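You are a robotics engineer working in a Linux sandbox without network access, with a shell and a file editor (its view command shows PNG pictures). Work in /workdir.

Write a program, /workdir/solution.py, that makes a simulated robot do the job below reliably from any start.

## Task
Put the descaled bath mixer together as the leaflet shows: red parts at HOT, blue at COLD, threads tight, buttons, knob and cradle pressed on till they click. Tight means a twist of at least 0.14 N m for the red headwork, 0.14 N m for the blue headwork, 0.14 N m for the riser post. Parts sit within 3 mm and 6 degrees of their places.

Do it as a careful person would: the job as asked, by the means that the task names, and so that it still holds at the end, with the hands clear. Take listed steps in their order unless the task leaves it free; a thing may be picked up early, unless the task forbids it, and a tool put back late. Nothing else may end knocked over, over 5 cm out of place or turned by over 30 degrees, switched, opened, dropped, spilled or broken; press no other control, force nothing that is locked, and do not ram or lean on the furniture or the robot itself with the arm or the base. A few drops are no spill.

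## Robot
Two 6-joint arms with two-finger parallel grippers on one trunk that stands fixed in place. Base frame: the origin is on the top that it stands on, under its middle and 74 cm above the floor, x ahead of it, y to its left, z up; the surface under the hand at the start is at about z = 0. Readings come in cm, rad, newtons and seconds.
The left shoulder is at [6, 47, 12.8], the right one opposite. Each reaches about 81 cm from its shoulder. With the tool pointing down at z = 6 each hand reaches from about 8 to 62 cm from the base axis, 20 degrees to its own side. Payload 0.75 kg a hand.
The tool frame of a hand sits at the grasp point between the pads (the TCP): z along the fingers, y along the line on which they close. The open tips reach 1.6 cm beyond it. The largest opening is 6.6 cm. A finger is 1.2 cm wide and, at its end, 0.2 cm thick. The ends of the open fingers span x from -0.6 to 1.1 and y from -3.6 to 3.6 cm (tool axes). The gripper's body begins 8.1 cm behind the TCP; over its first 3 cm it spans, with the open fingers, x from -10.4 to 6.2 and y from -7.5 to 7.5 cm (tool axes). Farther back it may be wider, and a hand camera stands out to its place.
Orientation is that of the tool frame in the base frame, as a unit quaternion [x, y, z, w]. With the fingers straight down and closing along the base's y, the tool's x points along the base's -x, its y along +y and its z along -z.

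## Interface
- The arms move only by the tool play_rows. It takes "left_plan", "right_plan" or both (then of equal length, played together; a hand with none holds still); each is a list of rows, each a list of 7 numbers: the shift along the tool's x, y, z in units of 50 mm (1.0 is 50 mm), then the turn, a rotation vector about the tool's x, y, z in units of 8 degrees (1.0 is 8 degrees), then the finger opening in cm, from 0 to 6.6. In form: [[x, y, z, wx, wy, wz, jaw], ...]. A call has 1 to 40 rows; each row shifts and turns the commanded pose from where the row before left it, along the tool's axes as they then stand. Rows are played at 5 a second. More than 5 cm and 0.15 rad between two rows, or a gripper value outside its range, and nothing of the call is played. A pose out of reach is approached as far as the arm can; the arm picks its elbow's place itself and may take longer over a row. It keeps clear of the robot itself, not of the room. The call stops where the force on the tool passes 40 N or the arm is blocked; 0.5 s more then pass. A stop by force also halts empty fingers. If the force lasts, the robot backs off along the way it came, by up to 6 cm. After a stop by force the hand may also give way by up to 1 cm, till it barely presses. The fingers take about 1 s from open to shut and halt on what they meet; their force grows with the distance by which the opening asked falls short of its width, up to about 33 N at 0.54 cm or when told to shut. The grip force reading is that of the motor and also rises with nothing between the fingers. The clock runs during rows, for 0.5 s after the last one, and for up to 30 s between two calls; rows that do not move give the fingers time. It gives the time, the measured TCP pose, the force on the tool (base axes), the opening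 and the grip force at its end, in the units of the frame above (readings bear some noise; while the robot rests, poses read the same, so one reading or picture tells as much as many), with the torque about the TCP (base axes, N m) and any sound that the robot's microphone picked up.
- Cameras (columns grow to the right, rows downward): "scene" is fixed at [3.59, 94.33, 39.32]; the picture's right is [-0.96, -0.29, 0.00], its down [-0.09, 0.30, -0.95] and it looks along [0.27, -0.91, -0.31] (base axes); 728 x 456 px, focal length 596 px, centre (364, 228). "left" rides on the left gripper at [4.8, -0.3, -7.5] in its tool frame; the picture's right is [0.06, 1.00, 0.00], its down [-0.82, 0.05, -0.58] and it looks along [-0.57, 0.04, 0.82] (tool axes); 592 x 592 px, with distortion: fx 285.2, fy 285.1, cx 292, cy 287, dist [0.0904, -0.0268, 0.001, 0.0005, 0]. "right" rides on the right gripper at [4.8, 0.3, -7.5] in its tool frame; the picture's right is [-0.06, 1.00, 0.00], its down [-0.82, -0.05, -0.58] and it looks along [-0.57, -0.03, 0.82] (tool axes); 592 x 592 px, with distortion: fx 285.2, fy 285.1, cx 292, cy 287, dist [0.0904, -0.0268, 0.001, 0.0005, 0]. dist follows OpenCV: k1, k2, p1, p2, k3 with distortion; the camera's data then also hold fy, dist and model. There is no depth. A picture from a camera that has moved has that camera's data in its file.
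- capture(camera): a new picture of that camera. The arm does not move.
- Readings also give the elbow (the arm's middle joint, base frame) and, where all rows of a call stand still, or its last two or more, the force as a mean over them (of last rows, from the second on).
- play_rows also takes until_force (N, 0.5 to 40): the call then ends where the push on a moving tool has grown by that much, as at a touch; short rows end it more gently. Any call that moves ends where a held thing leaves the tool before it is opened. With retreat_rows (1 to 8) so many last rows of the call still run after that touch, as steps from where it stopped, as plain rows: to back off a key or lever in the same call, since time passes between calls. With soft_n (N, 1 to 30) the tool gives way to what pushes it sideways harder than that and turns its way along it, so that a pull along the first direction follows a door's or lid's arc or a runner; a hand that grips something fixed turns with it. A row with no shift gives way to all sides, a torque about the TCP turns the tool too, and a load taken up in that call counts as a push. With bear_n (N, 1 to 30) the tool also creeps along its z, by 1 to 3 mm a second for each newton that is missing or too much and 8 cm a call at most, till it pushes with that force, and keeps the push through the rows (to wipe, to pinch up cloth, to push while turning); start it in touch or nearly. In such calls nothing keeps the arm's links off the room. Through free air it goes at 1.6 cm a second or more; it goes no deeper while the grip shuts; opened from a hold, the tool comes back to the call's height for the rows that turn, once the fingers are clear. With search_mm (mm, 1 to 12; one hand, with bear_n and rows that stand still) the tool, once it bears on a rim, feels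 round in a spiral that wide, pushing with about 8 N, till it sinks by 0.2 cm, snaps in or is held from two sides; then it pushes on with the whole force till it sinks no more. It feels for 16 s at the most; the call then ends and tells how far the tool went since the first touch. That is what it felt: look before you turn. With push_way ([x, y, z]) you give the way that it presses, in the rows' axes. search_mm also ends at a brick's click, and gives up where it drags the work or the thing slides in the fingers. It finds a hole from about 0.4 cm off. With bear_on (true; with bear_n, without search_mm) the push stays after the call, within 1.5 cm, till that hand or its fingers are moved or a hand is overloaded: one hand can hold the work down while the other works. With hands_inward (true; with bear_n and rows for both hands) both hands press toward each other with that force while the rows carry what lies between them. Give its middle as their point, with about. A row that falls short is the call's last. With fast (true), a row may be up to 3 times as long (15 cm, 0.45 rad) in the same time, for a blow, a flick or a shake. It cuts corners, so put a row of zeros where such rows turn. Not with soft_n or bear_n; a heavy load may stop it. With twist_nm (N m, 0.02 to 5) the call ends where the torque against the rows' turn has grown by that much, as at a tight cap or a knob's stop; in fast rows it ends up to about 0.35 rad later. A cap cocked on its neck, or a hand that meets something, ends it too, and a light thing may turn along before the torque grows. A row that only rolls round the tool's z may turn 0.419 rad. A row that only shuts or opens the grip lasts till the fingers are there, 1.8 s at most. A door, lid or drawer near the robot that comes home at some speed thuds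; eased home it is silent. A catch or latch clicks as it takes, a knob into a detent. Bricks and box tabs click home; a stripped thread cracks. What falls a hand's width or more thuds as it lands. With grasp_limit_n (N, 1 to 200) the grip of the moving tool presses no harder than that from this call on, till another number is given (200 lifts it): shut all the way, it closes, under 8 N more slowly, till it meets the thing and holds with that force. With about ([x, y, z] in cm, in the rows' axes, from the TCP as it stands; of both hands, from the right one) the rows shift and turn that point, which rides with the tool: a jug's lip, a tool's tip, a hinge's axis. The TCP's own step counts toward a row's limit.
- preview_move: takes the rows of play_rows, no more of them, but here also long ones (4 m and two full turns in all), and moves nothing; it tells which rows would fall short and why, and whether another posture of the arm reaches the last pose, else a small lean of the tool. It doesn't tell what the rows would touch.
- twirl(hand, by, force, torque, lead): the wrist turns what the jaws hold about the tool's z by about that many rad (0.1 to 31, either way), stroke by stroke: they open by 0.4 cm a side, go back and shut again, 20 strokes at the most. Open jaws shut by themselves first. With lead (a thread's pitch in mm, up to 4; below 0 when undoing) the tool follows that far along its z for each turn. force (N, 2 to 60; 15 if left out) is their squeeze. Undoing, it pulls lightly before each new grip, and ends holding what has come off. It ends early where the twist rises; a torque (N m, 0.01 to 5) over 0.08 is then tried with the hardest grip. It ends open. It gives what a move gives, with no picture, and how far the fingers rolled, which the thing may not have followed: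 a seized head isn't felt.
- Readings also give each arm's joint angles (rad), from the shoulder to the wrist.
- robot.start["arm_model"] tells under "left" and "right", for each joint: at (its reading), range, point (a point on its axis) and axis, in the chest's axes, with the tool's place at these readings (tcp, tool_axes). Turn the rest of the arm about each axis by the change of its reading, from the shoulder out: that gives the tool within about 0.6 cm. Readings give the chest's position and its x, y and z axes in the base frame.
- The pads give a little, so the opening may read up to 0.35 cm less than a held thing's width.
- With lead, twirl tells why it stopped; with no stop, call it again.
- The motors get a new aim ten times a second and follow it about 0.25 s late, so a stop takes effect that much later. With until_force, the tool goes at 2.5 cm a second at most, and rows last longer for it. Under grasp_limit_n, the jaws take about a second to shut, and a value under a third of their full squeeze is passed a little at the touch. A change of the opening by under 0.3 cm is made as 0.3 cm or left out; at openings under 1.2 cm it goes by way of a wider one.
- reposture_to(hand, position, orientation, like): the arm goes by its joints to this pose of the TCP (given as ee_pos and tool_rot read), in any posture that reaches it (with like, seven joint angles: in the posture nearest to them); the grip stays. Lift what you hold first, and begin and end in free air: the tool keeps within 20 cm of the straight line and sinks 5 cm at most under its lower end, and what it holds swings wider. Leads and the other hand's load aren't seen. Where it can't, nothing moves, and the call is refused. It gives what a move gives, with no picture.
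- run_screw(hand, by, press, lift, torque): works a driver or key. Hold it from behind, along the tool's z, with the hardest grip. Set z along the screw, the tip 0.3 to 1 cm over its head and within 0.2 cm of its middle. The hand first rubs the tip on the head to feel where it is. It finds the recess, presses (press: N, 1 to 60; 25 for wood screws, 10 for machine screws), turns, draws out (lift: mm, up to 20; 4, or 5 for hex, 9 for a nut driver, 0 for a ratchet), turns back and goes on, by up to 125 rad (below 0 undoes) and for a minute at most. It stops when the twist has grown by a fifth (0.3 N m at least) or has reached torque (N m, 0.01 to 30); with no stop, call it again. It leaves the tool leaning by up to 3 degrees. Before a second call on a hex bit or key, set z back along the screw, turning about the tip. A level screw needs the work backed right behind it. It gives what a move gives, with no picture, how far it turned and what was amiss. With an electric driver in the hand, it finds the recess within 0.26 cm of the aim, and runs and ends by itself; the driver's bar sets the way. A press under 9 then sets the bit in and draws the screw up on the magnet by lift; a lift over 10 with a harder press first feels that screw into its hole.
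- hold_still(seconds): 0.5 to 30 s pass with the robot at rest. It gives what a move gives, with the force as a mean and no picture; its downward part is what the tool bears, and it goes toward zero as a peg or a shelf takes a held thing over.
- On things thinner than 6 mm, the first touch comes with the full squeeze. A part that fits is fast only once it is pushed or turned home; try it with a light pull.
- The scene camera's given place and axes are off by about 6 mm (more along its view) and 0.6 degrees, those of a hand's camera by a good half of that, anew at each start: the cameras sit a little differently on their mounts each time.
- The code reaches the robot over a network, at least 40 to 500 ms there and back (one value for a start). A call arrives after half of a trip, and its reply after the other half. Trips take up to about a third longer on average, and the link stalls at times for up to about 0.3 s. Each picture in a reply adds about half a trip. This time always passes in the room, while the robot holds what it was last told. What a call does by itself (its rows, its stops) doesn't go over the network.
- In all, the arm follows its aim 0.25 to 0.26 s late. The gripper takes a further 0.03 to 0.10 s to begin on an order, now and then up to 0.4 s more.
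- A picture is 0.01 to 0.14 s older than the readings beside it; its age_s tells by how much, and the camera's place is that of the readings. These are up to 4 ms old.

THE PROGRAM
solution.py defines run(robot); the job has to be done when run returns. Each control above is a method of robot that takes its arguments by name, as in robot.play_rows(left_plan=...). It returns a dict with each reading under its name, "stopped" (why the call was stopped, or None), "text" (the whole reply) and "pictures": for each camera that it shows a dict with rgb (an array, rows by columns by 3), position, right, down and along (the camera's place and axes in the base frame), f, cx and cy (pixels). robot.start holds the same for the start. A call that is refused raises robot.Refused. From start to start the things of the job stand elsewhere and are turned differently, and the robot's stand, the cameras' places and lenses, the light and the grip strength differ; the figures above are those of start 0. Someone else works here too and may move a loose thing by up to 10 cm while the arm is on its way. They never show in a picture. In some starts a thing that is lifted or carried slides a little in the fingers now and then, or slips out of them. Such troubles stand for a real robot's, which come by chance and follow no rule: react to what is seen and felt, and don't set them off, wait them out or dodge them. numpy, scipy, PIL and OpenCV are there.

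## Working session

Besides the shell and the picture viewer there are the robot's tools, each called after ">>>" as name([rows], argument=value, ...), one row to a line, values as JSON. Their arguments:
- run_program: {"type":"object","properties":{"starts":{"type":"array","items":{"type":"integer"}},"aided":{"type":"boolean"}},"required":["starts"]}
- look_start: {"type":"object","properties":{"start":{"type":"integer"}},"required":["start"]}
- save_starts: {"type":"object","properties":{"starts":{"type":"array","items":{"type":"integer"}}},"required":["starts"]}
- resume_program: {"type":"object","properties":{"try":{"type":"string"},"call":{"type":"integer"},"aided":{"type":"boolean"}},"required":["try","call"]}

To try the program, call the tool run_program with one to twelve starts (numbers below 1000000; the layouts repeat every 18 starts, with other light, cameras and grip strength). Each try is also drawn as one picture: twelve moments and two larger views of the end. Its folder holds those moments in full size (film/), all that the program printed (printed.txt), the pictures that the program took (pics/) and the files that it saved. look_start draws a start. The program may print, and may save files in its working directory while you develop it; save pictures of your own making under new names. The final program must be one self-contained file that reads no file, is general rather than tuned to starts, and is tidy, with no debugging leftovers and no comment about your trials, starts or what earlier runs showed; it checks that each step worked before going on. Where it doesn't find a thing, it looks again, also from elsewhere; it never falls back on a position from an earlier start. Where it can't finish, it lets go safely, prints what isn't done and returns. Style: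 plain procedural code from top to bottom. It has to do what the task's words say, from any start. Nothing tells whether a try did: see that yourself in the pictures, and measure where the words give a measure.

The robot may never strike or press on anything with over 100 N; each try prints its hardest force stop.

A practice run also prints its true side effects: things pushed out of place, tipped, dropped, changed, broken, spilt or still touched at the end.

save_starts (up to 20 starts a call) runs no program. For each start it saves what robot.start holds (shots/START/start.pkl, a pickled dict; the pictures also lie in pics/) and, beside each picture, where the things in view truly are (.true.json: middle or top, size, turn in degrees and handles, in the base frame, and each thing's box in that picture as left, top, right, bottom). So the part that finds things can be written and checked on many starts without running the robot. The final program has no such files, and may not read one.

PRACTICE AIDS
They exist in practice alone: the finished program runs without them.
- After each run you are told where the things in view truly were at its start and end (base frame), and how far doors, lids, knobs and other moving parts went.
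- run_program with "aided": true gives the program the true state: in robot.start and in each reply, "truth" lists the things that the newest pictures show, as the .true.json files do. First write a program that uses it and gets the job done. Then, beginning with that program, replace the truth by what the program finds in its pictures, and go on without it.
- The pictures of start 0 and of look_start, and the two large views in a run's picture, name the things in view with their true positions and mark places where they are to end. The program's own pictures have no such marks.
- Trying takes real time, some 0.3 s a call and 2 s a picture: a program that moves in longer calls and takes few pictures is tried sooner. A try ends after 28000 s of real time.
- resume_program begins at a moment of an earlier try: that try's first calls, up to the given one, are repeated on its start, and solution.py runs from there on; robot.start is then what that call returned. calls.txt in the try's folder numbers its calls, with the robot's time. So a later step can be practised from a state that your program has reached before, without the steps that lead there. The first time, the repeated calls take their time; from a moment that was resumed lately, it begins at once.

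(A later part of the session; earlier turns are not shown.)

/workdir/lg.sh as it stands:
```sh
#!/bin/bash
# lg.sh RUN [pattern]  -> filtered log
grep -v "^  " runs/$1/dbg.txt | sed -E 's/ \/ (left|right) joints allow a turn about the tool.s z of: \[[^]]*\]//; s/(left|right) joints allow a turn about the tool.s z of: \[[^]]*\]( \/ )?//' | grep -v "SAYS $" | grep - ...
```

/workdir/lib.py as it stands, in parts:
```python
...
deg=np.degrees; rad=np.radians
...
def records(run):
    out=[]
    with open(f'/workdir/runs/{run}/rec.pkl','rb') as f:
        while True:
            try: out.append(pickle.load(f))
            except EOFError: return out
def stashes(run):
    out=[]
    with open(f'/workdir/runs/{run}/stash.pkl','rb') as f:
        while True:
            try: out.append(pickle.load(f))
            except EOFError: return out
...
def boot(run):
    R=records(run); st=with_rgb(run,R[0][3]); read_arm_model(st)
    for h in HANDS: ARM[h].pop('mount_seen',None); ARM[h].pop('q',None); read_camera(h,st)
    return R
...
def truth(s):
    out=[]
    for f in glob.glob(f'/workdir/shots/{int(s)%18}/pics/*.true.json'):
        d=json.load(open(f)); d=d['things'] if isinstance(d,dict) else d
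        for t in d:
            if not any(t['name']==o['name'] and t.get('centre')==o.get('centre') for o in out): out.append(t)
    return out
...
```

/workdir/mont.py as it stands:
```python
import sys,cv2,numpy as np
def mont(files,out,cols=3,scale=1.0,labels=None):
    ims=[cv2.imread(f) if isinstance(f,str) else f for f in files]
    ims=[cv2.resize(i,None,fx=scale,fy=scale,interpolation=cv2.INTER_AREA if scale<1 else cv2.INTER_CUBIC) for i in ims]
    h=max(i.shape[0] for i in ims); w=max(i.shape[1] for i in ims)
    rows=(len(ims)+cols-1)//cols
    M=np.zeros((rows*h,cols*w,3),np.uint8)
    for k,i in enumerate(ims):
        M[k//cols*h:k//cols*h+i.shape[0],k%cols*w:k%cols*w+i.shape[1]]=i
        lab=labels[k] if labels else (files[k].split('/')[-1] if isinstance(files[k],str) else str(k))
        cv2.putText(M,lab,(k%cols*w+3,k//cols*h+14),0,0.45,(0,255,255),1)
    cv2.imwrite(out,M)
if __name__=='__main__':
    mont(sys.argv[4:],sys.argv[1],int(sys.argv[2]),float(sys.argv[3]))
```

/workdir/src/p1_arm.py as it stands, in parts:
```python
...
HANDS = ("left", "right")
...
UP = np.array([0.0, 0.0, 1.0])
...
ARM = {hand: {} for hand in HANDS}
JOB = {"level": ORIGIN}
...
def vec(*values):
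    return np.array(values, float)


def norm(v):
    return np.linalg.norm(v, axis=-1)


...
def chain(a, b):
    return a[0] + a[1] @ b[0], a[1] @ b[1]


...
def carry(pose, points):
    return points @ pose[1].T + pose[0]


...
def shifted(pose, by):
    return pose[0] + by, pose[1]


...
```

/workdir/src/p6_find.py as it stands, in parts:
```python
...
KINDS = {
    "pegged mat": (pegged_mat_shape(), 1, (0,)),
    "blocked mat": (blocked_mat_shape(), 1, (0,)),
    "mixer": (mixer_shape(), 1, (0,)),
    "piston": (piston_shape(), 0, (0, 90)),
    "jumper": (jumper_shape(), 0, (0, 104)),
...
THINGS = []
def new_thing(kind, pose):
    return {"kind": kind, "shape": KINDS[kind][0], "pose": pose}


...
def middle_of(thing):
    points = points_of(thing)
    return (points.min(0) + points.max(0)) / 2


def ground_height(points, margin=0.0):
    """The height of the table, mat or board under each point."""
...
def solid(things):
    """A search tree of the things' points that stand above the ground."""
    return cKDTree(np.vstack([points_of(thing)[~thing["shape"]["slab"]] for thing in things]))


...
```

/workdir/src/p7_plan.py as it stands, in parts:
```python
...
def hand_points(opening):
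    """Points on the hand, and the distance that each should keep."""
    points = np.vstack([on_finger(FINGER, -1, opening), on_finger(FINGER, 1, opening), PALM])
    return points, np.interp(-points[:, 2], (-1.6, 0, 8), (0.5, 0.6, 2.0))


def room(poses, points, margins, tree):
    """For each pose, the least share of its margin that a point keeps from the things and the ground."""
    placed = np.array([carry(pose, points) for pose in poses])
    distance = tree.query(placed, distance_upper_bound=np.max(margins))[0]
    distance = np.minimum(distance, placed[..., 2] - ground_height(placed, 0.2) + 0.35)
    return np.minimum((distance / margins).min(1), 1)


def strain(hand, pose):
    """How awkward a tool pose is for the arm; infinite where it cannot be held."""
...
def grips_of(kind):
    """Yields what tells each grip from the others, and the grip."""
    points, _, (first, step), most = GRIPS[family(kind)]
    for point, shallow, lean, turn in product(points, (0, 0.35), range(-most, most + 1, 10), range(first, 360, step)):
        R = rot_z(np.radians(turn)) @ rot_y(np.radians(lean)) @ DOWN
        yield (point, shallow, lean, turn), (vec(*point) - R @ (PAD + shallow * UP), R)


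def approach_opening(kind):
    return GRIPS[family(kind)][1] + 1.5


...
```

View /workdir/runs/009_start3/film.png

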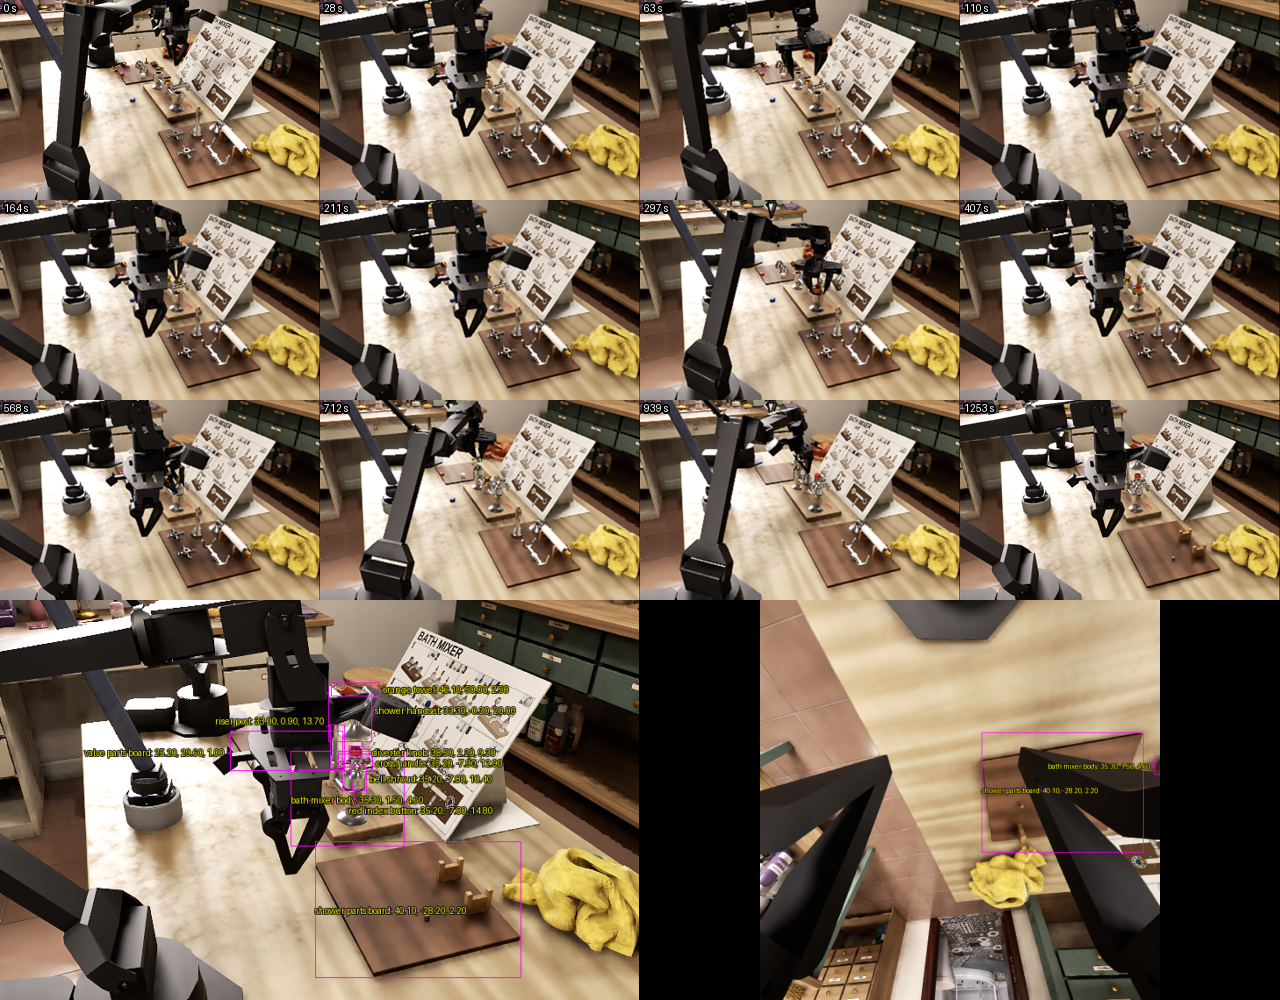

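```bash
cd /workdir && for s in 11 9 5 2 0; do echo == $s; ./lg.sh 009_start$s "TRUE.*mixer" | awk '{k=$(NF-3) $(NF-2) $NF; if (k!=p) print; p=k}' | sed -E 's/TRUE //; s/tilt.*mixer//' | head -8; done; for s in 0 2 5 9 11; do ./lg.sh 009_start$s "snap" 110 | sed -E 's/the (left|right) tool went since the first touch//'; done; ./lg.sh 009_start0 | grep -A32 "^\[46[0-9].*PLAN" | tail -42 | cut -c1-150
```

```text
== 11
[57 114s] down piston [ 0.1 -0.   7.3]  [25.8, 0.8, 4.6] -90
[147 330s] blocked blue headwork [9.  0.1 8.3]  [25.7, 0.8, 4.6] -90
[150 348s] searched blue headwork [ 8.9 -0.   8.2]  [25.8, 0.7, 4.6] -90
[170 491s] twirled blue headwork [9.  0.1 7.7]  [25.7, 0.7, 4.6] -90
[463 1152s] blocked handset [29.29  5.8   3.06]  [27.2, 1.8, 4.9] -81
[466 1166s] searched handset [29.41  5.22  3.06]  [27.3, 1.8, 4.8] -80
[473 1181s] free handset [29.49  5.1   3.06]  [27.4, 1.9, 4.7] -80
== 9
[55 134s] blocked piston [0.21 0.09 8.9 ]  [30.3, 2.1, 4.6] -85
[146 336s] twirled blue headwork [ 7.32 -2.4   6.4 ]  [31.9, 1.0, 4.6] -79
== 5
[65 134s] down jumper [-8.94  0.03  6.9 ]  [33.0, 1.3, 4.6] -95
[121 308s] twirled red headwork [-8.99  0.08  8.  ]  [32.9, 1.3, 4.6] -94
[289 601s] free handle [-8.98 -0.02 11.7 ]  [32.8, 1.4, 4.6] -94
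[348 701s] free knob [-0.05 -5.62  8.2 ]  [32.6, 2.1, 4.6] -96
[439 844s] free cradle [2.59 3.7  1.6 ]  [32.5, 2.1, 4.6] -96
== 2
[54 140s] blocked piston [-0.21 -0.06  8.8 ]  [27.8, -1.1, 4.6] 117
[419 1144s] twirled riser [ 0.02 -0.06  8.25]  [27.7, -1.6, 4.6] 117
== 0
[57 116s] down piston [0.13 0.12 7.2 ]  [33.8, 4.1, 4.6] -94
[418 941s] blocked riser [-0.06  0.    8.75]  [33.8, 4.0, 4.6] -94
[436 1050s] twirled riser [0.04 0.01 8.45]  [33.9, 4.0, 4.6] -94
[440 1177s] twirled riser [-0.    0.01  8.25]  [33.4, 4.3, 4.6] -95
[320 728s] SAYS : [-0.01, -0.04, -0.12] / heard: snap / stopped in row
[338 690s] SAYS heard: snap
[364 726s] SAYS heard: snap
[325 749s] SAYS heard: snap
[373 825s] SAYS heard: snap
[464 1215s] PLAN ('cradle', (0, 0, 17.77)) direct left 1.62 lean 10 [14.03  0.1   2.41]
[467 1228s] loose cradle [ 0.16  0.4  -0.01] [0.61 1.   1.  ]
[469 1231s] at part [-0.61  0.65  1.86]
[470 1232s] at part [-0.86  1.48  0.14]
[471 1233s] opening 1.76 32.7
[473 1242s] opening 1.76
[474 1242s] held [-0.33 -0.02 -0.1  -0.01  0.8   0.61] [0.61 0.93 1.  ]
[474 1242s] mixer [-3.86 -0.34  1.69 -0.08  0.58  1.15] 0.336
[475 1244s] bring 2.10 [ 3.4   0.78 -2.66] 0.111 [-4.4  5.6 -2. ]
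[476 1244s] held [-0.1  -0.04  0.03  0.19 -0.18 -0.08] [0.61 0.97 1.  ]
[476 1244s] mixer [-0.78  0.52  0.13  0.21  0.32  0.24] 0.292
[477 1245s] bring 1.75 [ 0.21 -1.04 -0.08] 0.28 [ 5.7 -7.3  1.5]
[478 1246s] bring 1.50 [-1.68 -0.25 -1.06] 0.277 [ 5.5 -7.2  2.7]
[479 1247s] bring 0.85 [ 0.32 -0.4   0.62] 0.0701 [ 5.8 -7.9  1.7]
[480 1248s] bring 0.50 [ 0.46 -0.62  3.74] 0.122 [ 3.6 -3.7  0.6]
[481 1250s] bring 0.15 [0.04 0.02 6.33] 0.471 [ 5.7 -7.4  4. ]
[482 1250s] TRUE blocked cradle [ 0.46  0.45 18.9 ] tilt 1 yaw -177 mixer [33.4, 4.3, 4.6] -95
[484 1260s] SAYS the left tool went since the first touch: [-0.45, 0.4, -1.31] / stopped in row 3 (left hand): it sank and bears again, or is held fro
[484 1260s] search [-3.37  3.69 -4.77]
[485 1260s] TRUE searched cradle [ 0.1   0.02 17.8 ] tilt 0 yaw -178 mixer [33.4, 4.3, 4.6] -95
[486 1262s] push 10 [ 1.24  1.71 -5.38] [-0.4 -1.3 16.7]
[487 1264s] push 18 [ 1.15  2.98 -9.73] [ 1.3 -8.3 19.3]
[488 1266s] push 28 [  1.83   7.94 -21.2 ] [  5.3 -11.9  27.8]
[489 1266s] TRUE down cradle [-0.1 -0.  18. ] tilt 4 yaw -178 mixer [33.4, 4.3, 4.6] -95
[494 1271s] TRUE free cradle [-0.    0.01 17.8 ] tilt 0 yaw -176 mixer [33.4, 4.3, 4.6] -95
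[494 1271s] PLAN ('handset', (0.28, 0, 21.05)) direct right 1.84 lean 29 [ 40.02 -27.11   3.41]
[497 1283s] loose handset [-0.16 -0.13  0.01] [0.64 1.   1.  ]
[499 1286s] at part [0.26 0.59 0.78]
[500 1287s] opening 2.12 33.3
[502 1293s] opening 2.11
[503 1293s] held [ 1.12  0.03 -0.25 -0.13 -0.05 -0.13] [0.57 1.   1.  ]
[503 1293s] mixer [ 0.46 -0.88  1.37  0.74 -0.3  -1.37] 0.43
[504 1295s] bring 3.30 [ 1.14 -1.14 -1.22] 0.476 [-5.3 -6.3 -5. ]
```

```bash
cd /workdir && python3 - <<'E'
from lib import *
import glob
fs=[]
for s in (0,2,3):
    g=sorted(glob.glob(f'runs/009_start{s}/s*_free.jpg'))[-2:]
    n=int(g[-1].split('/s')[-1][:4]); print(s,g)
    fs+=[cv2.resize(cv2.imread(glob.glob(f'runs/009_start{s}/im{n:04d}_*.png')[0]),(500,500))]
    fs+=[cv2.resize(cv2.imread(g[-1]),(500,500))]
cv2.imwrite('v/a.png',np.vstack([np.hstack(fs[0::2]),np.hstack(fs[1::2])]))
E
```

```text
0 ['runs/009_start0/s0494_free.jpg', 'runs/009_start0/s0520_free.jpg']
2 ['runs/009_start2/s0452_free.jpg', 'runs/009_start2/s0478_free.jpg']
3 ['runs/009_start3/s0466_free.jpg', 'runs/009_start3/s0492_free.jpg']
```

View /workdir/v/a.png

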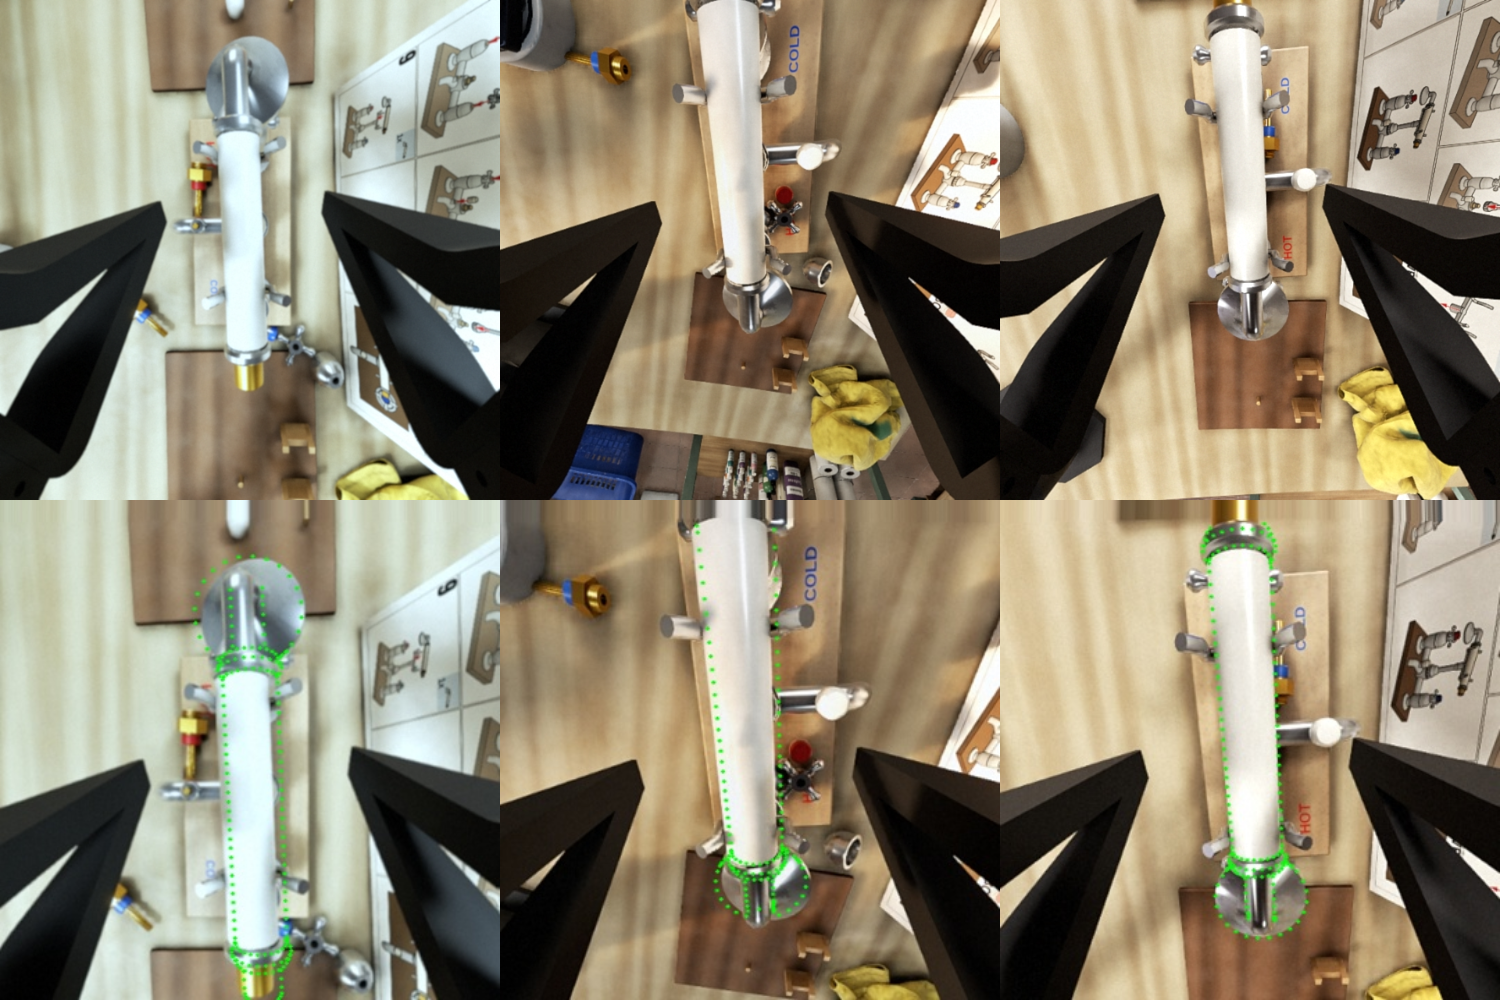

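```bash
cd /workdir && python3 - <<'E'
from lib import *
print([(t['tilt'],t['foot_top_z'],t['centre'][2]) for s in range(18) for t in truth(s) if t['name']=='shower handset'])
for s in (0,2,3):
    R=records(f'009_start{s}')
    print(s,[(r[0],t['tilt'],t['foot_top_z'],t['centre']) for r in R[-28:] for t in r[3].get('truth') or [] if t['name']=='shower handset' and r[1]=='capture'])
    for n,k,d in stashes(f'009_start{s}')[-4:-1]:
        p=[p for kk,p in d['things'] if kk=='handset'][0]; print(n,deg(p[1][2]))
E
./lg.sh 009_start0 | tail -22 | cut -c1-130;  ./lg.sh 009_start3 "bring|TRUE|push|snap|search" | tail -26 | cut -c1-130
```

```text
[(6, [0.8, 6.0], 3.4), (7, [0.8, 6.1], 3.4), (6, [0.8, 6.0], 3.4), (6, [0.8, 6.0], 3.4), (6, [0.8, 6.0], 3.4), (6, [0.8, 6.0], 3.4), (6, [0.8, 6.0], 3.4), (6, [0.8, 6.0], 3.4), (6, [0.8, 6.0], 3.4), (6, [0.8, 6.0], 3.4), (6, [0.8, 6.0], 3.4), (7, [0.8, 6.1], 3.4), (6, [0.8, 6.0], 3.4), (6, [0.8, 6.0], 3.4), (6, [0.8, 6.0], 3.4), (6, [0.8, 6.0], 3.4), (6, [0.8, 6.0], 3.4), (6, [0.8, 6.0], 3.4)]
0 [(494, 7, [0.8, 6.1], [38.9, -26.6, 3.4]), (497, 7, [0.8, 6.1], [38.9, -26.6, 3.4]), (503, 2, [22.6, 27.9], [36.5, 2.9, 25.3]), (505, 1, [21.2, 26.2], [36.2, 5.1, 23.7]), (515, 1, [17.9, 22.7], [35.9, 5.3, 20.3]), (520, 9, [17.2, 22.7], [35.9, 5.3, 19.9])]
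503 [-0.29  6.64 56.91]
505 [-0.29  6.64 56.91]
515 [-0.29  6.64 56.91]
2 [(452, 7, [0.8, 6.1], [45.9, -29.8, 3.4]), (454, 7, [0.8, 6.1], [45.9, -29.8, 3.4]), (460, 1, [22.5, 27.6], [27.0, -5.6, 25.0]), (462, 1, [20.5, 25.2], [26.5, -3.9, 22.9]), (472, 1, [17.5, 22.3], [26.5, -3.9, 19.9]), (473, 1, [17.5, 22.3], [26.5, -3.9, 19.9]), (478, 9, [17.2, 22.7], [26.4, -3.9, 19.9])]
462 [-0.12  7.15 56.85]
472 [-0.12  7.15 56.85]
473 [-0.12  7.15 56.85]
3 [(466, 6, [0.8, 6.0], [47.7, -27.2, 3.4]), (468, 6, [0.8, 6.0], [47.7, -27.2, 3.4]), (475, 1, [22.4, 27.6], [33.8, -2.3, 25.0]), (477, 1, [20.9, 25.8], [33.5, -0.4, 23.4]), (487, 0, [17.6, 22.3], [33.3, -0.3, 20.0]), (492, 1, [17.6, 22.3], [33.3, -0.3, 20.0])]
475 [-0.34  5.9  56.99]
477 [-0.34  5.9  56.99]
487 [-0.34  5.9  56.99]
[494 1271s] PLAN ('handset', (0.28, 0, 21.05)) direct right 1.84 lean 29 [ 40.02 -27.11   3.41]
[497 1283s] loose handset [-0.16 -0.13  0.01] [0.64 1.   1.  ]
[499 1286s] at part [0.26 0.59 0.78]
[500 1287s] opening 2.12 33.3
[502 1293s] opening 2.11
[503 1293s] held [ 1.12  0.03 -0.25 -0.13 -0.05 -0.13] [0.57 1.   1.  ]
[503 1293s] mixer [ 0.46 -0.88  1.37  0.74 -0.3  -1.37] 0.43
[504 1295s] bring 3.30 [ 1.14 -1.14 -1.22] 0.476 [-5.3 -6.3 -5. ]
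[505 1295s] held [ 0.07  0.01 -0.01  0.08 -0.    0.08] [0.57 1.   1.  ]
[505 1295s] mixer [-0.44 -0.25  0.41 -0.03  0.24 -0.22] 0.367
[506 1296s] bring 2.95 [ 0.22  0.39 -0.52] 0.136 [5.9 7.7 0.5]
[507 1297s] bring 2.70 [-0.34  0.12  0.27] 0.272 [6.7 7.8 1.8]
[508 1298s] bring 2.05 [-0.51  1.54 -0.99] 0.0993 [6.7 7.7 1.4]
[509 1299s] bring 1.70 [-0.65  1.09 -0.44] 0.184 [5.  7.4 1.9]
[510 1300s] bring 1.35 [-0.84  0.23 -0.61] 0.326 [5.9 8.  0.6]
[511 1302s] bring 0.65 [-0.24  0.93 -1.08] 0.463 [6.  7.1 0.9]
[512 1303s] bring 0.30 [-0.71  1.28  0.03] 0.363 [5.9 7.  1. ]
[513 1304s] bring -0.05 [-1.44  1.22  0.47] 0.28 [4.8 6.9 1.6]
[514 1305s] bring -0.40 [-1.38  1.25  1.16] 0.342 [2.3 5.3 0.3]
[515 1305s] TRUE down handset [ 0.57  0.1  21.36] tilt 1 yaw 2 mixer [33.4, 4.3, 4.6] -95
[520 1309s] TRUE free handset [ 0.57  0.1  20.96] tilt 9 yaw 2 mixer [33.4, 4.3, 4.6] -95
[521 1316s] END wall 3805 cpu 80
[449 1182s] bring 0.85 [ 0.18 -0.13  2.93] 0.393 [4.1 6.9 3.2]
[450 1184s] bring 0.50 [0.21 0.59 5.54] 0.749 [ 1.6  0.3 13.1]
[451 1184s] TRUE blocked cradle [ 0.27  0.   18.9 ] tilt 5 yaw 179 mixer [35.3, 1.5, 4.6] 104
[453 1192s] search [-0.38 -0.52  1.2 ]
[454 1192s] TRUE searched cradle [-0.03  0.08 18.  ] tilt 0 yaw -180 mixer [35.3, 1.5, 4.6] 104
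[455 1193s] bring -0.23 [ 0.5  -0.26  3.26] 0.492 [-4.6 -7.   2.6]
[456 1194s] bring -0.58 [ 0.61 -0.07  6.9 ] 0.657 [ 0.  -3.2 17.2]
[457 1194s] TRUE blocked cradle [ 0.07  0.05 17.9 ] tilt 0 yaw -180 mixer [35.3, 1.5, 4.6] 104
[458 1197s] SAYS heard: snap / stops so far: 3, the hardest at 44 N
[458 1197s] push 10 [ 0.61 -0.99 -0.85] [-0.6  5.6 16.2]
[459 1199s] push 18 [ 2.04 -4.66 -7.15] [ 0.6 10.4 22.2]
[460 1201s] push 28 [  3.32  -7.8  -11.04] [3.3 5.3 8.7]
[461 1201s] TRUE down cradle [-0.03  0.08 17.8 ] tilt 0 yaw -177 mixer [35.3, 1.5, 4.6] 104
[466 1206s] TRUE free cradle [-0.03  0.08 17.8 ] tilt 0 yaw -176 mixer [35.3, 1.5, 4.6] 104
[476 1231s] bring 3.30 [ 1.92 -1.26  1.69] 0.478 [-2.3 -3.5 -3.1]
[478 1232s] bring 2.95 [ 0.24  0.54 -1.05] 0.236 [-2.2 -1.  -2.3]
[479 1233s] bring 2.70 [-0.56  0.18 -2.31] 0.0205 [6.3 8.6 2.4]
[480 1234s] bring 2.05 [ 0.23 -0.06  0.2 ] 0.0711 [6.  9.  1.8]
[481 1236s] bring 1.70 [ 0.23 -0.24  1.11] 0.176 [6.  9.1 1.2]
[482 1237s] bring 1.35 [ 0.34 -0.32  1.02] 0.126 [6.2 8.6 2.1]
[483 1238s] bring 0.65 [-0.03 -0.04  1.02] 0.187 [5.8 7.5 1.2]
[484 1240s] bring 0.30 [ 0.25 -0.12  1.04] 0.152 [5.4 8.  1.5]
[485 1241s] bring -0.05 [0.26 0.07 1.42] 0.187 [5.7 8.3 2.1]
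[486 1242s] bring -0.40 [ 0.4  -0.07  4.43] 0.341 [6.1 6.8 3. ]
[487 1242s] TRUE down handset [ 0.52  0.08 21.06] tilt 0 yaw 0 mixer [35.3, 1.5, 4.6] 104
[492 1248s] TRUE free handset [ 0.52  0.08 21.06] tilt 1 yaw 0 mixer [35.3, 1.5, 4.6] 104
```

```bash
cd /workdir && grep -h -o "heard: [a-z ]*" runs/009_start*/dbg.txt | sort | uniq -c; for s in 0 2; do grep -c "heard" runs/009_start$s/dbg.txt; done; for s in 5 9; do ./lg.sh 009_start$s "PLAN|loose|at part|opening|SAYS.*reach|stopped" 170 | grep -A18 -m1 "PLAN ('riser" | grep -v "SAYS stops so far[^/]*$"; done; ./lg.sh 009_start11 "PLAN|loose|opening|SAYS.*reach|stopped|TRUE" 170 | tail -32 | sed -E 's/ mixer \[.*//'
```

```text
      5 heard: snap
      3 heard: snap 
      2 heard: thud
1
2
[402 783s] PLAN ('riser', (0, 0, 8.27)) direct right 2.52 lean 79 [ 32.9  -16.83   2.54]
[405 795s] loose riser [ 0.12 -0.13  0.12] [0.31 0.33 1.  ]
[405 795s] PLAN ('riser', (0, 0, 8.27)) direct right 2.52 lean 79 [ 32.9  -16.83   2.54]
[407 797s] loose riser [ 0.31 -0.3  -0.04] [0.34 0.35 1.  ]
[407 797s] PLAN ('riser', (0, 0, 8.27)) direct right 2.52 lean 79 [ 32.9  -16.83   2.54]
[409 800s] loose riser [ 0.06 -0.12  0.1 ] [0.35 0.34 1.  ]
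[409 800s] PLAN ('riser', (0, 0, 8.27)) direct right 2.52 lean 79 [ 32.9  -16.83   2.54]
[411 803s] loose riser [ 0.07 -0.04 -0.  ] [0.3  0.35 1.  ]
[411 803s] PLAN ('cradle', (0, 0, 17.77)) direct right 4.2 lean -20 [ 30.38 -34.32   3.03]
[414 813s] loose cradle [-0.02 -0.04  0.12] [0.65 1.   1.  ]
[416 816s] at part [-0.72  1.51  0.51]
[417 817s] at part [-1.31  1.53 -0.17]
[418 818s] opening 1.75 32.7
[420 824s] opening 1.75
[439 844s] PLAN ('handset', (0.28, 0, 21.05)) direct right 1.17 lean 29 [ 38.97 -29.99   3.38]
[442 856s] loose handset [-0.13 -0.1   0.04] [0.71 1.   1.  ]
[444 860s] at part [-0.14 -0.21  0.95]
[445 861s] opening 2.11 32.7
[447 867s] opening 2.11
[357 754s] PLAN ('riser', (0, 0, 8.27)) direct right 2.08 lean -70 [ 32.55 -16.16   1.92]
[361 771s] loose riser [-0.02 -0.22 -0.04] [0.35 0.36 1.  ]
[361 771s] PLAN ('riser', (0, 0, 8.27)) direct right 2.08 lean -70 [ 32.55 -16.16   1.92]
[363 774s] loose riser [ 0.15 -0.31  0.04] [0.32 0.37 1.  ]
[363 774s] PLAN ('riser', (0, 0, 8.27)) direct right 2.08 lean -70 [ 32.55 -16.16   1.92]
[365 778s] loose riser [ 0.09 -0.22  0.05] [0.38 0.36 1.  ]
[365 778s] PLAN ('riser', (0, 0, 8.27)) direct right 2.08 lean -70 [ 32.55 -16.16   1.92]
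[367 781s] loose riser [-0.08 -0.05 -0.02] [0.34 0.35 1.  ]
[367 781s] PLAN ('cradle', (0, 0, 17.77)) direct right 4.13 lean -20 [ 33.38 -33.29   3.03]
[369 788s] loose cradle [ 0.03 -0.    0.07] [0.64 1.   1.  ]
[371 793s] at part [-0.48  0.81 -0.14]
[372 794s] opening 1.76 32.7
[374 801s] opening 1.76
[393 837s] PLAN ('handset', (0.28, 0, 21.05)) direct right 1.22 lean 29 [ 40.05 -27.73   3.39]
[395 848s] loose handset [-0.11 -0.18 -0.02] [0.7 1.  1. ]
[397 853s] at part [ 0.08 -0.13 -0.04]
[398 854s] opening 2.12 33.1
[400 863s] opening 2.12
[335 764s] opening 2.02 32.9
[337 770s] opening 2.02
[354 788s] PLAN ('blue button', (9, 0, 13.6)) direct left 0.661 lean 29 [24.52 19.22  1.2 ]
[356 798s] loose blue button [-0.43  0.22 -0.06] [0.76 0.99 1.  ]
[360 804s] opening 2.05 32.9
[362 810s] opening 2.05
[370 821s] SAYS the left tool went since the first touch: [-0.18, 0.04, -0.55] / stopped in row 3 (left hand): it sank and bears again, or is held from two sides; the com
[375 829s] SAYS stopped in row 7 (left hand): the held thing left the tool; the commanded pose is now the measured one
[375 829s] stopped stopped in row 7 (left hand): the held thing left the tool; the commanded pose is now the measured one
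[380 834s] PLAN ('riser', (0, 0, 8.27)) direct right 1.52 lean -79 [ 29.4  -23.92   2.69]
[383 845s] loose riser [ 0.17 -0.12 -0.07] [0.63 1.   1.  ]
[387 850s] opening 1.3 32.9
[389 860s] opening 1.3
[397 872s] SAYS the right tool went since the first touch: [0.1, -0.1, -0.67] / stopped in row 3 (right hand): it sank and bears again, or is held from two sides; the com
[411 960s] TRUE twirled riser [0.   0.1  8.45] tilt 0 yaw 54
[413 1021s] TRUE twirled unseen
[414 1064s] SAYS fingers rolled: 3.316 / strokes: 4 / stopped: it turns too hard, or the strokes slip, at about 0.24 N m
[416 1066s] PLAN ('cradle', (0, 0, 17.77)) direct right 1.42 lean 10 [ 27.98 -33.91   3.03]
[419 1076s] loose cradle [ 0.06 -0.    0.11] [0.7 1.  1. ]
[422 1081s] opening 1.76 33.3
[424 1090s] opening 1.76
[434 1109s] SAYS the right tool went since the first touch: [-0.03, -0.12, -0.32] / stopped in row 3 (right hand): it sank and bears again, or is held from two sides; the
[443 1121s] PLAN ('handset', (0.28, 0, 21.05)) direct right 1.01 lean 20 [ 36.72 -29.9    3.41]
[445 1126s] loose handset [-0.11 -0.02 -0.03] [0.68 1.   1.  ]
[449 1132s] opening 2.12 32.9
[451 1135s] SAYS stopped in row 5 (right hand): the held thing left the tool; the commanded pose is now the measured one
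[451 1135s] stopped stopped in row 5 (right hand): the held thing left the tool; the commanded pose is now the measured one
[451 1135s] opening 0
[463 1152s] TRUE blocked handset [29.29  5.8   3.06] tilt 13 yaw 3
[466 1166s] TRUE searched handset [29.41  5.22  3.06] tilt 13 yaw 2
[468 1168s] TRUE down handset [29.41  5.22  3.06] tilt 13 yaw 2
[473 1181s] TRUE free handset [29.49  5.1   3.06] tilt 13 yaw 2
```

```bash
cd /workdir && grep -h -E "SAYS.*(reach|left the|leaves|slip|blocked|lost|drop)" runs/009_start*/dbg.txt | sed -E 's/\/ (left|right) joints allow[^/]*//' | cut -c1-260 | head -30; grep -h "stopped" runs/009_start*/dbg.txt | grep -v SAYS | sed -E 's/^\[[^]]*\] //' | sort | uniq -c
```

```text
[439 1177s] SAYS fingers rolled: 3.508 / strokes: 4 / stopped: it turns too hard, or the strokes slip, at about 0.22 N m
[375 829s] SAYS left joints allow a turn about the tool's z of: [5.236, -0.873] / stopped in row 7 (left hand): the held thing left the tool; the commanded pose is now the measured one
[414 1064s] SAYS fingers rolled: 3.316 / strokes: 4 / stopped: it turns too hard, or the strokes slip, at about 0.24 N m
[451 1135s] SAYS right joints allow a turn about the tool's z of: [0.873, -5.236] / stopped in row 5 (right hand): the held thing left the tool; the commanded pose is now the measured one
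[416 1072s] SAYS stops so far: 1, the hardest at 40 N / fingers rolled: 9.564 / strokes: 6 / stopped: it turns too hard, or the strokes slip, at about 0.20 N m
[67 154s] SAYS left hand out of reach, approached as far as the arm can: row 3 (row 3: the arm would meet the robot's body; short by 0.8 cm and 0.017 rad) 
[135 307s] SAYS left hand out of reach, approached as far as the arm can: row 1 (row 1: the arm can't take that pose from this posture; short by 0.0 cm and 0.052 rad) 
[189 415s] SAYS left joints allow a turn about the tool's z of: [2.967, -2.967] / stops so far: 1, the hardest at 40 N / stopped in row 6 (left hand): the held thing left the tool; the commanded pose is now the measured one
[312 664s] SAYS left hand out of reach, approached as far as the arm can: row 5 (row 5: the arm would meet the robot's body; short by 1.3 cm and 0.035 rad) / stops so far: 1, the hardest at 40 N
[313 666s] SAYS left hand out of reach, approached as far as the arm can: row 1 (row 1: the arm would meet the robot's body; short by 1.3 cm and 0.035 rad) / stops so far: 1, the hardest at 40 N
      1 stopped stopped in row 4 (right hand): the force on the tool passed its limit at 40 N (the readings are from after the stop); the commanded pose is now the measured one
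      1 stopped stopped in row 5 (right hand): the force on the tool passed its limit at 40 N (the readings are from after the stop); the commanded pose is now the measured one
      1 stopped stopped in row 5 (right hand): the held thing left the tool; the commanded pose is now the measured one
      1 stopped stopped in row 6 (left hand): the force on the tool passed its limit at 43 N (the readings are from after the stop); the commanded pose is now the measured one
      1 stopped stopped in row 6 (left hand): the force on the tool passed its limit at 44 N (the readings are from after the stop); the commanded pose is now the measured one
      1 stopped stopped in row 6 (left hand): the held thing left the tool; the commanded pose is now the measured one
      2 stopped stopped in row 7 (left hand): the force on the tool passed its limit at 40 N (the readings are from after the stop); the commanded pose is now the measured one
      1 stopped stopped in row 7 (left hand): the held thing left the tool; the commanded pose is now the measured one
      1 stopped stopped in row 7 (right hand): the force on the tool passed its limit at 40 N (the readings are from after the stop); the commanded pose is now the measured one
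```

```bash
cd /workdir && python3 - <<'E'
from lib import *
import glob
fs=[cv2.resize(cv2.imread(f),(400,400)) for f in ['runs/009_start5/s0405_loose.jpg','runs/009_start9/s0361_loose.jpg','runs/009_start11/s0383_loose.jpg']]
g=[cv2.resize(cv2.imread(glob.glob(f)[0]),(400,400)) for f in ['runs/009_start5/im0405*','runs/009_start9/im0361*','runs/009_start11/im0383*']]
cv2.imwrite('v/a.png',np.vstack([np.hstack(fs),np.hstack(g)]))
E
./lg.sh 009_start11 | grep -E "^\[(37[0-5]|43[0-9]|44[0-2]|44[8-9]|45[0-1]) " | cut -c1-200;  ./lg.sh 009_start9 | grep -E "^\[(18[4-9]) " | cut -c1-200
```

```text
[370 821s] SAYS the left tool went since the first touch: [-0.18, 0.04, -0.55] / stopped in row 3 (left hand): it sank and bears again, or is held from two sides; the commanded pose is now the measure
[370 821s] search [-0.27 -2.49  4.89]
[371 822s] bring 0.14 [-0.27  0.31  3.26] 0.301 [-3.   8.9  4.4]
[372 824s] bring -0.21 [0.06 0.16 7.03] 0.667 [-1.   8.2 15.3]
[373 825s] SAYS heard: snap
[373 825s] push 10 [0.53 2.58 0.74] [-0.4 -9.  17.4]
[374 827s] push 18 [ 1.66  4.86 -2.1 ] [  2.1 -18.7  28.2]
[375 829s] SAYS stopped in row 7 (left hand): the held thing left the tool; the commanded pose is now the measured one
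[375 829s] stopped stopped in row 7 (left hand): the held thing left the tool; the commanded pose is now the measured one
[375 829s] push 28 [ 13.96  40.74 -70.09] [-0.8  1.5  0.7]
[430 1095s] bring 0.85 [0.04 0.32 3.04] 0.414 [3.6 5.6 1.6]
[431 1097s] bring 0.50 [0.96 0.83 4.38] 0.689 [ 2.2  2.1 13.6]
[432 1098s] bring 0.15 [0.94 1.05 7.7 ] 0.839 [ 1.4 -3.4 10.3]
[434 1109s] SAYS the right tool went since the first touch: [-0.03, -0.12, -0.32] / stopped in row 3 (right hand): it sank and bears again, or is held from two sides; the commanded pose is now the mea
[434 1109s] search [ 0.77 -0.31  0.39]
[435 1110s] bring -0.31 [-0.47  0.02  2.55] 0.37 [-2.1 -6.1  2.4]
[436 1112s] push 10 [-0.57 -0.16 -0.61] [ 2.3  4.4 14. ]
[437 1114s] push 18 [-0.87 -0.95 -2.12] [ 3.5  9.4 20.6]
[438 1116s] push 28 [-0.86 -2.5  -4.76] [ 3.4 10.5 24.7]
[448 1130s] at part [-0.17 -0.37 -1.57]
[449 1132s] opening 2.12 32.9
[451 1135s] SAYS stopped in row 5 (right hand): the held thing left the tool; the commanded pose is now the measured one
[451 1135s] stopped stopped in row 5 (right hand): the held thing left the tool; the commanded pose is now the measured one
[451 1135s] opening 0
[184 406s] SAYS stops so far: 1, the hardest at 40 N
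[185 406s] loose shroud [-0.09  0.    0.17] [0.71 1.   1.  ]
[186 408s] SAYS stops so far: 1, the hardest at 40 N
[187 410s] SAYS stops so far: 1, the hardest at 40 N
[187 410s] at part [ 0.3   0.05 -0.04]
[188 412s] SAYS stops so far: 1, the hardest at 40 N
[188 412s] opening 3.92 33.4
[189 415s] SAYS stops so far: 1, the hardest at 40 N / stopped in row 6 (left hand): the held thing left the tool; the commanded pose is now the measured one
[189 415s] stopped stopped in row 6 (left hand): the held thing left the tool; the commanded pose is now the measured one
```

View /workdir/v/a.png

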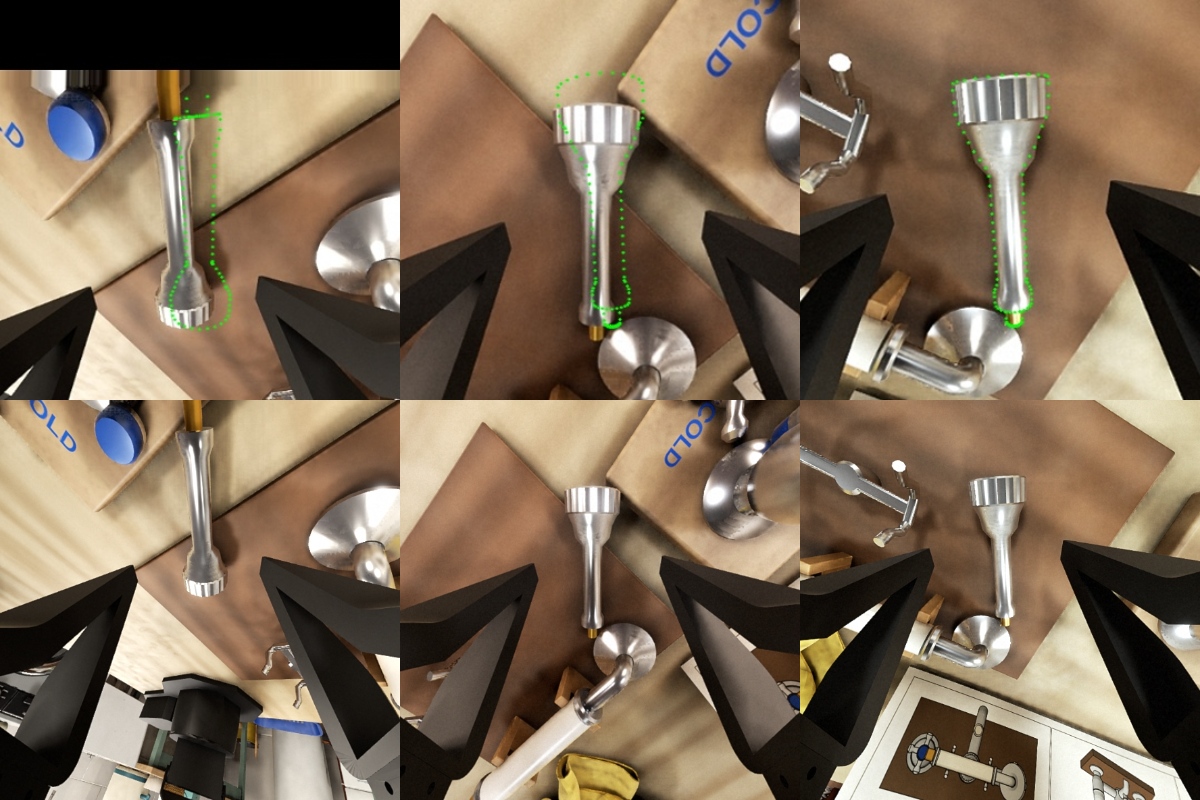

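```bash
cd /workdir && cat >> lib.py <<'E'

def load_state(run,n):
    """THINGS, cal and level as they were at the last look up to call n"""
    boot(run); k=[k for m,kind,k in stashes(run) if kind=='view' and m<=n][-1]
    for h in HANDS: ARM[h]['cal']=k['cal'][h]
    JOB['level']=k['level']; THINGS[:]=[new_thing(a,p) for a,p in k['things'] if a in KINDS]
    return k
E
python3 - <<'E'
from lib import *
from collections import defaultdict
T=defaultdict(list)
for s in range(18):
    for t in truth(s):
        if 'tilt' in t and t['tilt']>3 and 'leaflet' not in t['name'] and 'handset' not in t['name']: T[t['name']].append((s,t['tilt']))
for k,v in T.items(): print(k,v)
load_state('009_start9',110)
th=[t for t in THINGS if t['kind']=='red headwork'][0]; print(th['pose'])
tree=solid(THINGS); out=[]
for key,grip in grips_of(th['kind']):
    at=chain(th['pose'],grip)
    if at[1][2,2]>-0.6 or abs(at[1][2,1])>0.5: continue
    P,M=hand_points(approach_opening(th['kind'])); r=room([at,shifted(at,1.5*UP),shifted(at,5*UP)],P,M,tree)
    pl=carry(at,P); d=tree.query(pl)[0]/M; i=d.argmin()
    out.append((r.min(),key,r,strain('left',at),P[i],pl[i],d[i],(pl[:,2]-ground_height(pl,0.2)).min()))
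for o in sorted(out,key=lambda o:-o[0])[:6]: print(o)
print([(t['kind'],np.round(middle_of(t),1)) for t in THINGS if norm(middle_of(t)-middle_of(th))<12], carry(THINGS[1]['pose'],vec((7.5,5.5,2),(7.5,-1.5,2))),THINGS[1]['kind'])
E
```

```text
bell shroud [(0, 13), (0, 21), (1, 18), (6, 17), (7, 17), (8, 16), (10, 17), (11, 13), (12, 17)]
red headwork [(0, 98), (1, 90), (2, 90), (3, 90), (4, 90), (5, 90), (7, 90), (8, 90), (9, 90), (10, 90), (11, 90), (12, 90), (15, 101), (16, 90), (17, 90)]
blue headwork [(0, 90), (1, 90), (3, 101), (4, 90), (5, 90), (6, 90), (7, 90), (8, 90), (9, 90), (10, 90), (11, 90), (12, 101), (13, 101), (14, 90), (15, 90), (16, 90), (17, 90)]
washer jumper [(1, 104), (2, 104), (3, 28), (6, 104), (10, 104), (13, 26), (15, 104)]
cross handle [(1, 33), (5, 4), (7, 26)]
riser post [(1, 96), (5, 90), (7, 101), (9, 91), (11, 96), (12, 96), (13, 96)]
red index button [(2, 28), (4, 30), (14, 90)]
blue index button [(4, 31), (6, 88), (11, 26), (16, 88)]
diverter piston [(7, 90), (17, 90)]
diverter knob [(9, 90)]
(array([34.95, 38.65,  2.21]), array([[ 0.33, -0.  ,  0.94],
       [ 0.94, -0.01, -0.33],
       [ 0.01,  1.  , -0.  ]]))
(np.float64(0.6228292127724984), ((0, 0, 1.8), 0.35, 40, 90), array([0.62, 1.  , 1.  ]), inf, array([-0.16,  2.3 ,  1.6 ]), array([35.31, 36.08,  2.22]), np.float64(0.6228292127724984), np.float64(0.6566582847402929))
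(np.float64(0.5602685996007946), ((0, 0, 1.8), 0.35, -50, 270), array([0.56, 1.  , 1.  ]), np.float64(0.03893888067561444), array([ 0.83, -2.3 ,  1.6 ]), array([35.2 , 36.12,  2.22]), np.float64(0.5602685996007946), np.float64(0.7819547852720343))
(np.float64(0.46893530388991533), ((0, 0, 1.5), 0.35, -90, 240), array([0.47, 0.55, 1.  ]), np.float64(0.06028910755299166), array([ 0.28, -2.23,  0.7 ]), array([35.77, 36.54,  3.7 ]), np.float64(1.696579682492463), np.float64(-0.11553234805504231))
(np.float64(0.46855272581793206), ((0, 0, 1.5), 0.35, 90, 60), array([0.47, 0.58, 1.  ]), np.float64(0.12448235614066497), array([0.28, 2.23, 0.7 ]), array([35.83, 36.51,  3.7 ]), np.float64(1.7095766553994984), np.float64(-0.11572363709103395))
(np.float64(0.4682601661158261), ((0, 0, 1.8), 0.35, -90, 240), array([0.47, 0.58, 1.  ]), np.float64(0.06009362095624519), array([1.05, 2.23, 0.7 ]), array([36.62, 40.36,  1.5 ]), np.float64(1.6924671715953854), np.float64(-0.11586991694208693))
(np.float64(0.46787758804384194), ((0, 0, 1.8), 0.35, 90, 60), array([0.47, 0.55, 1.  ]), np.float64(0.12488196274606217), array([ 0.28, -2.23,  0.7 ]), array([37.4 , 40.08,  1.5 ]), np.float64(1.6935756045256098), np.float64(-0.11606120597807901))
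[('red headwork', array([38.1, 37.9,  2.2]))] [[35.05 36.06  1.94]
 [35.64 29.08  1.98]] pegged mat
```

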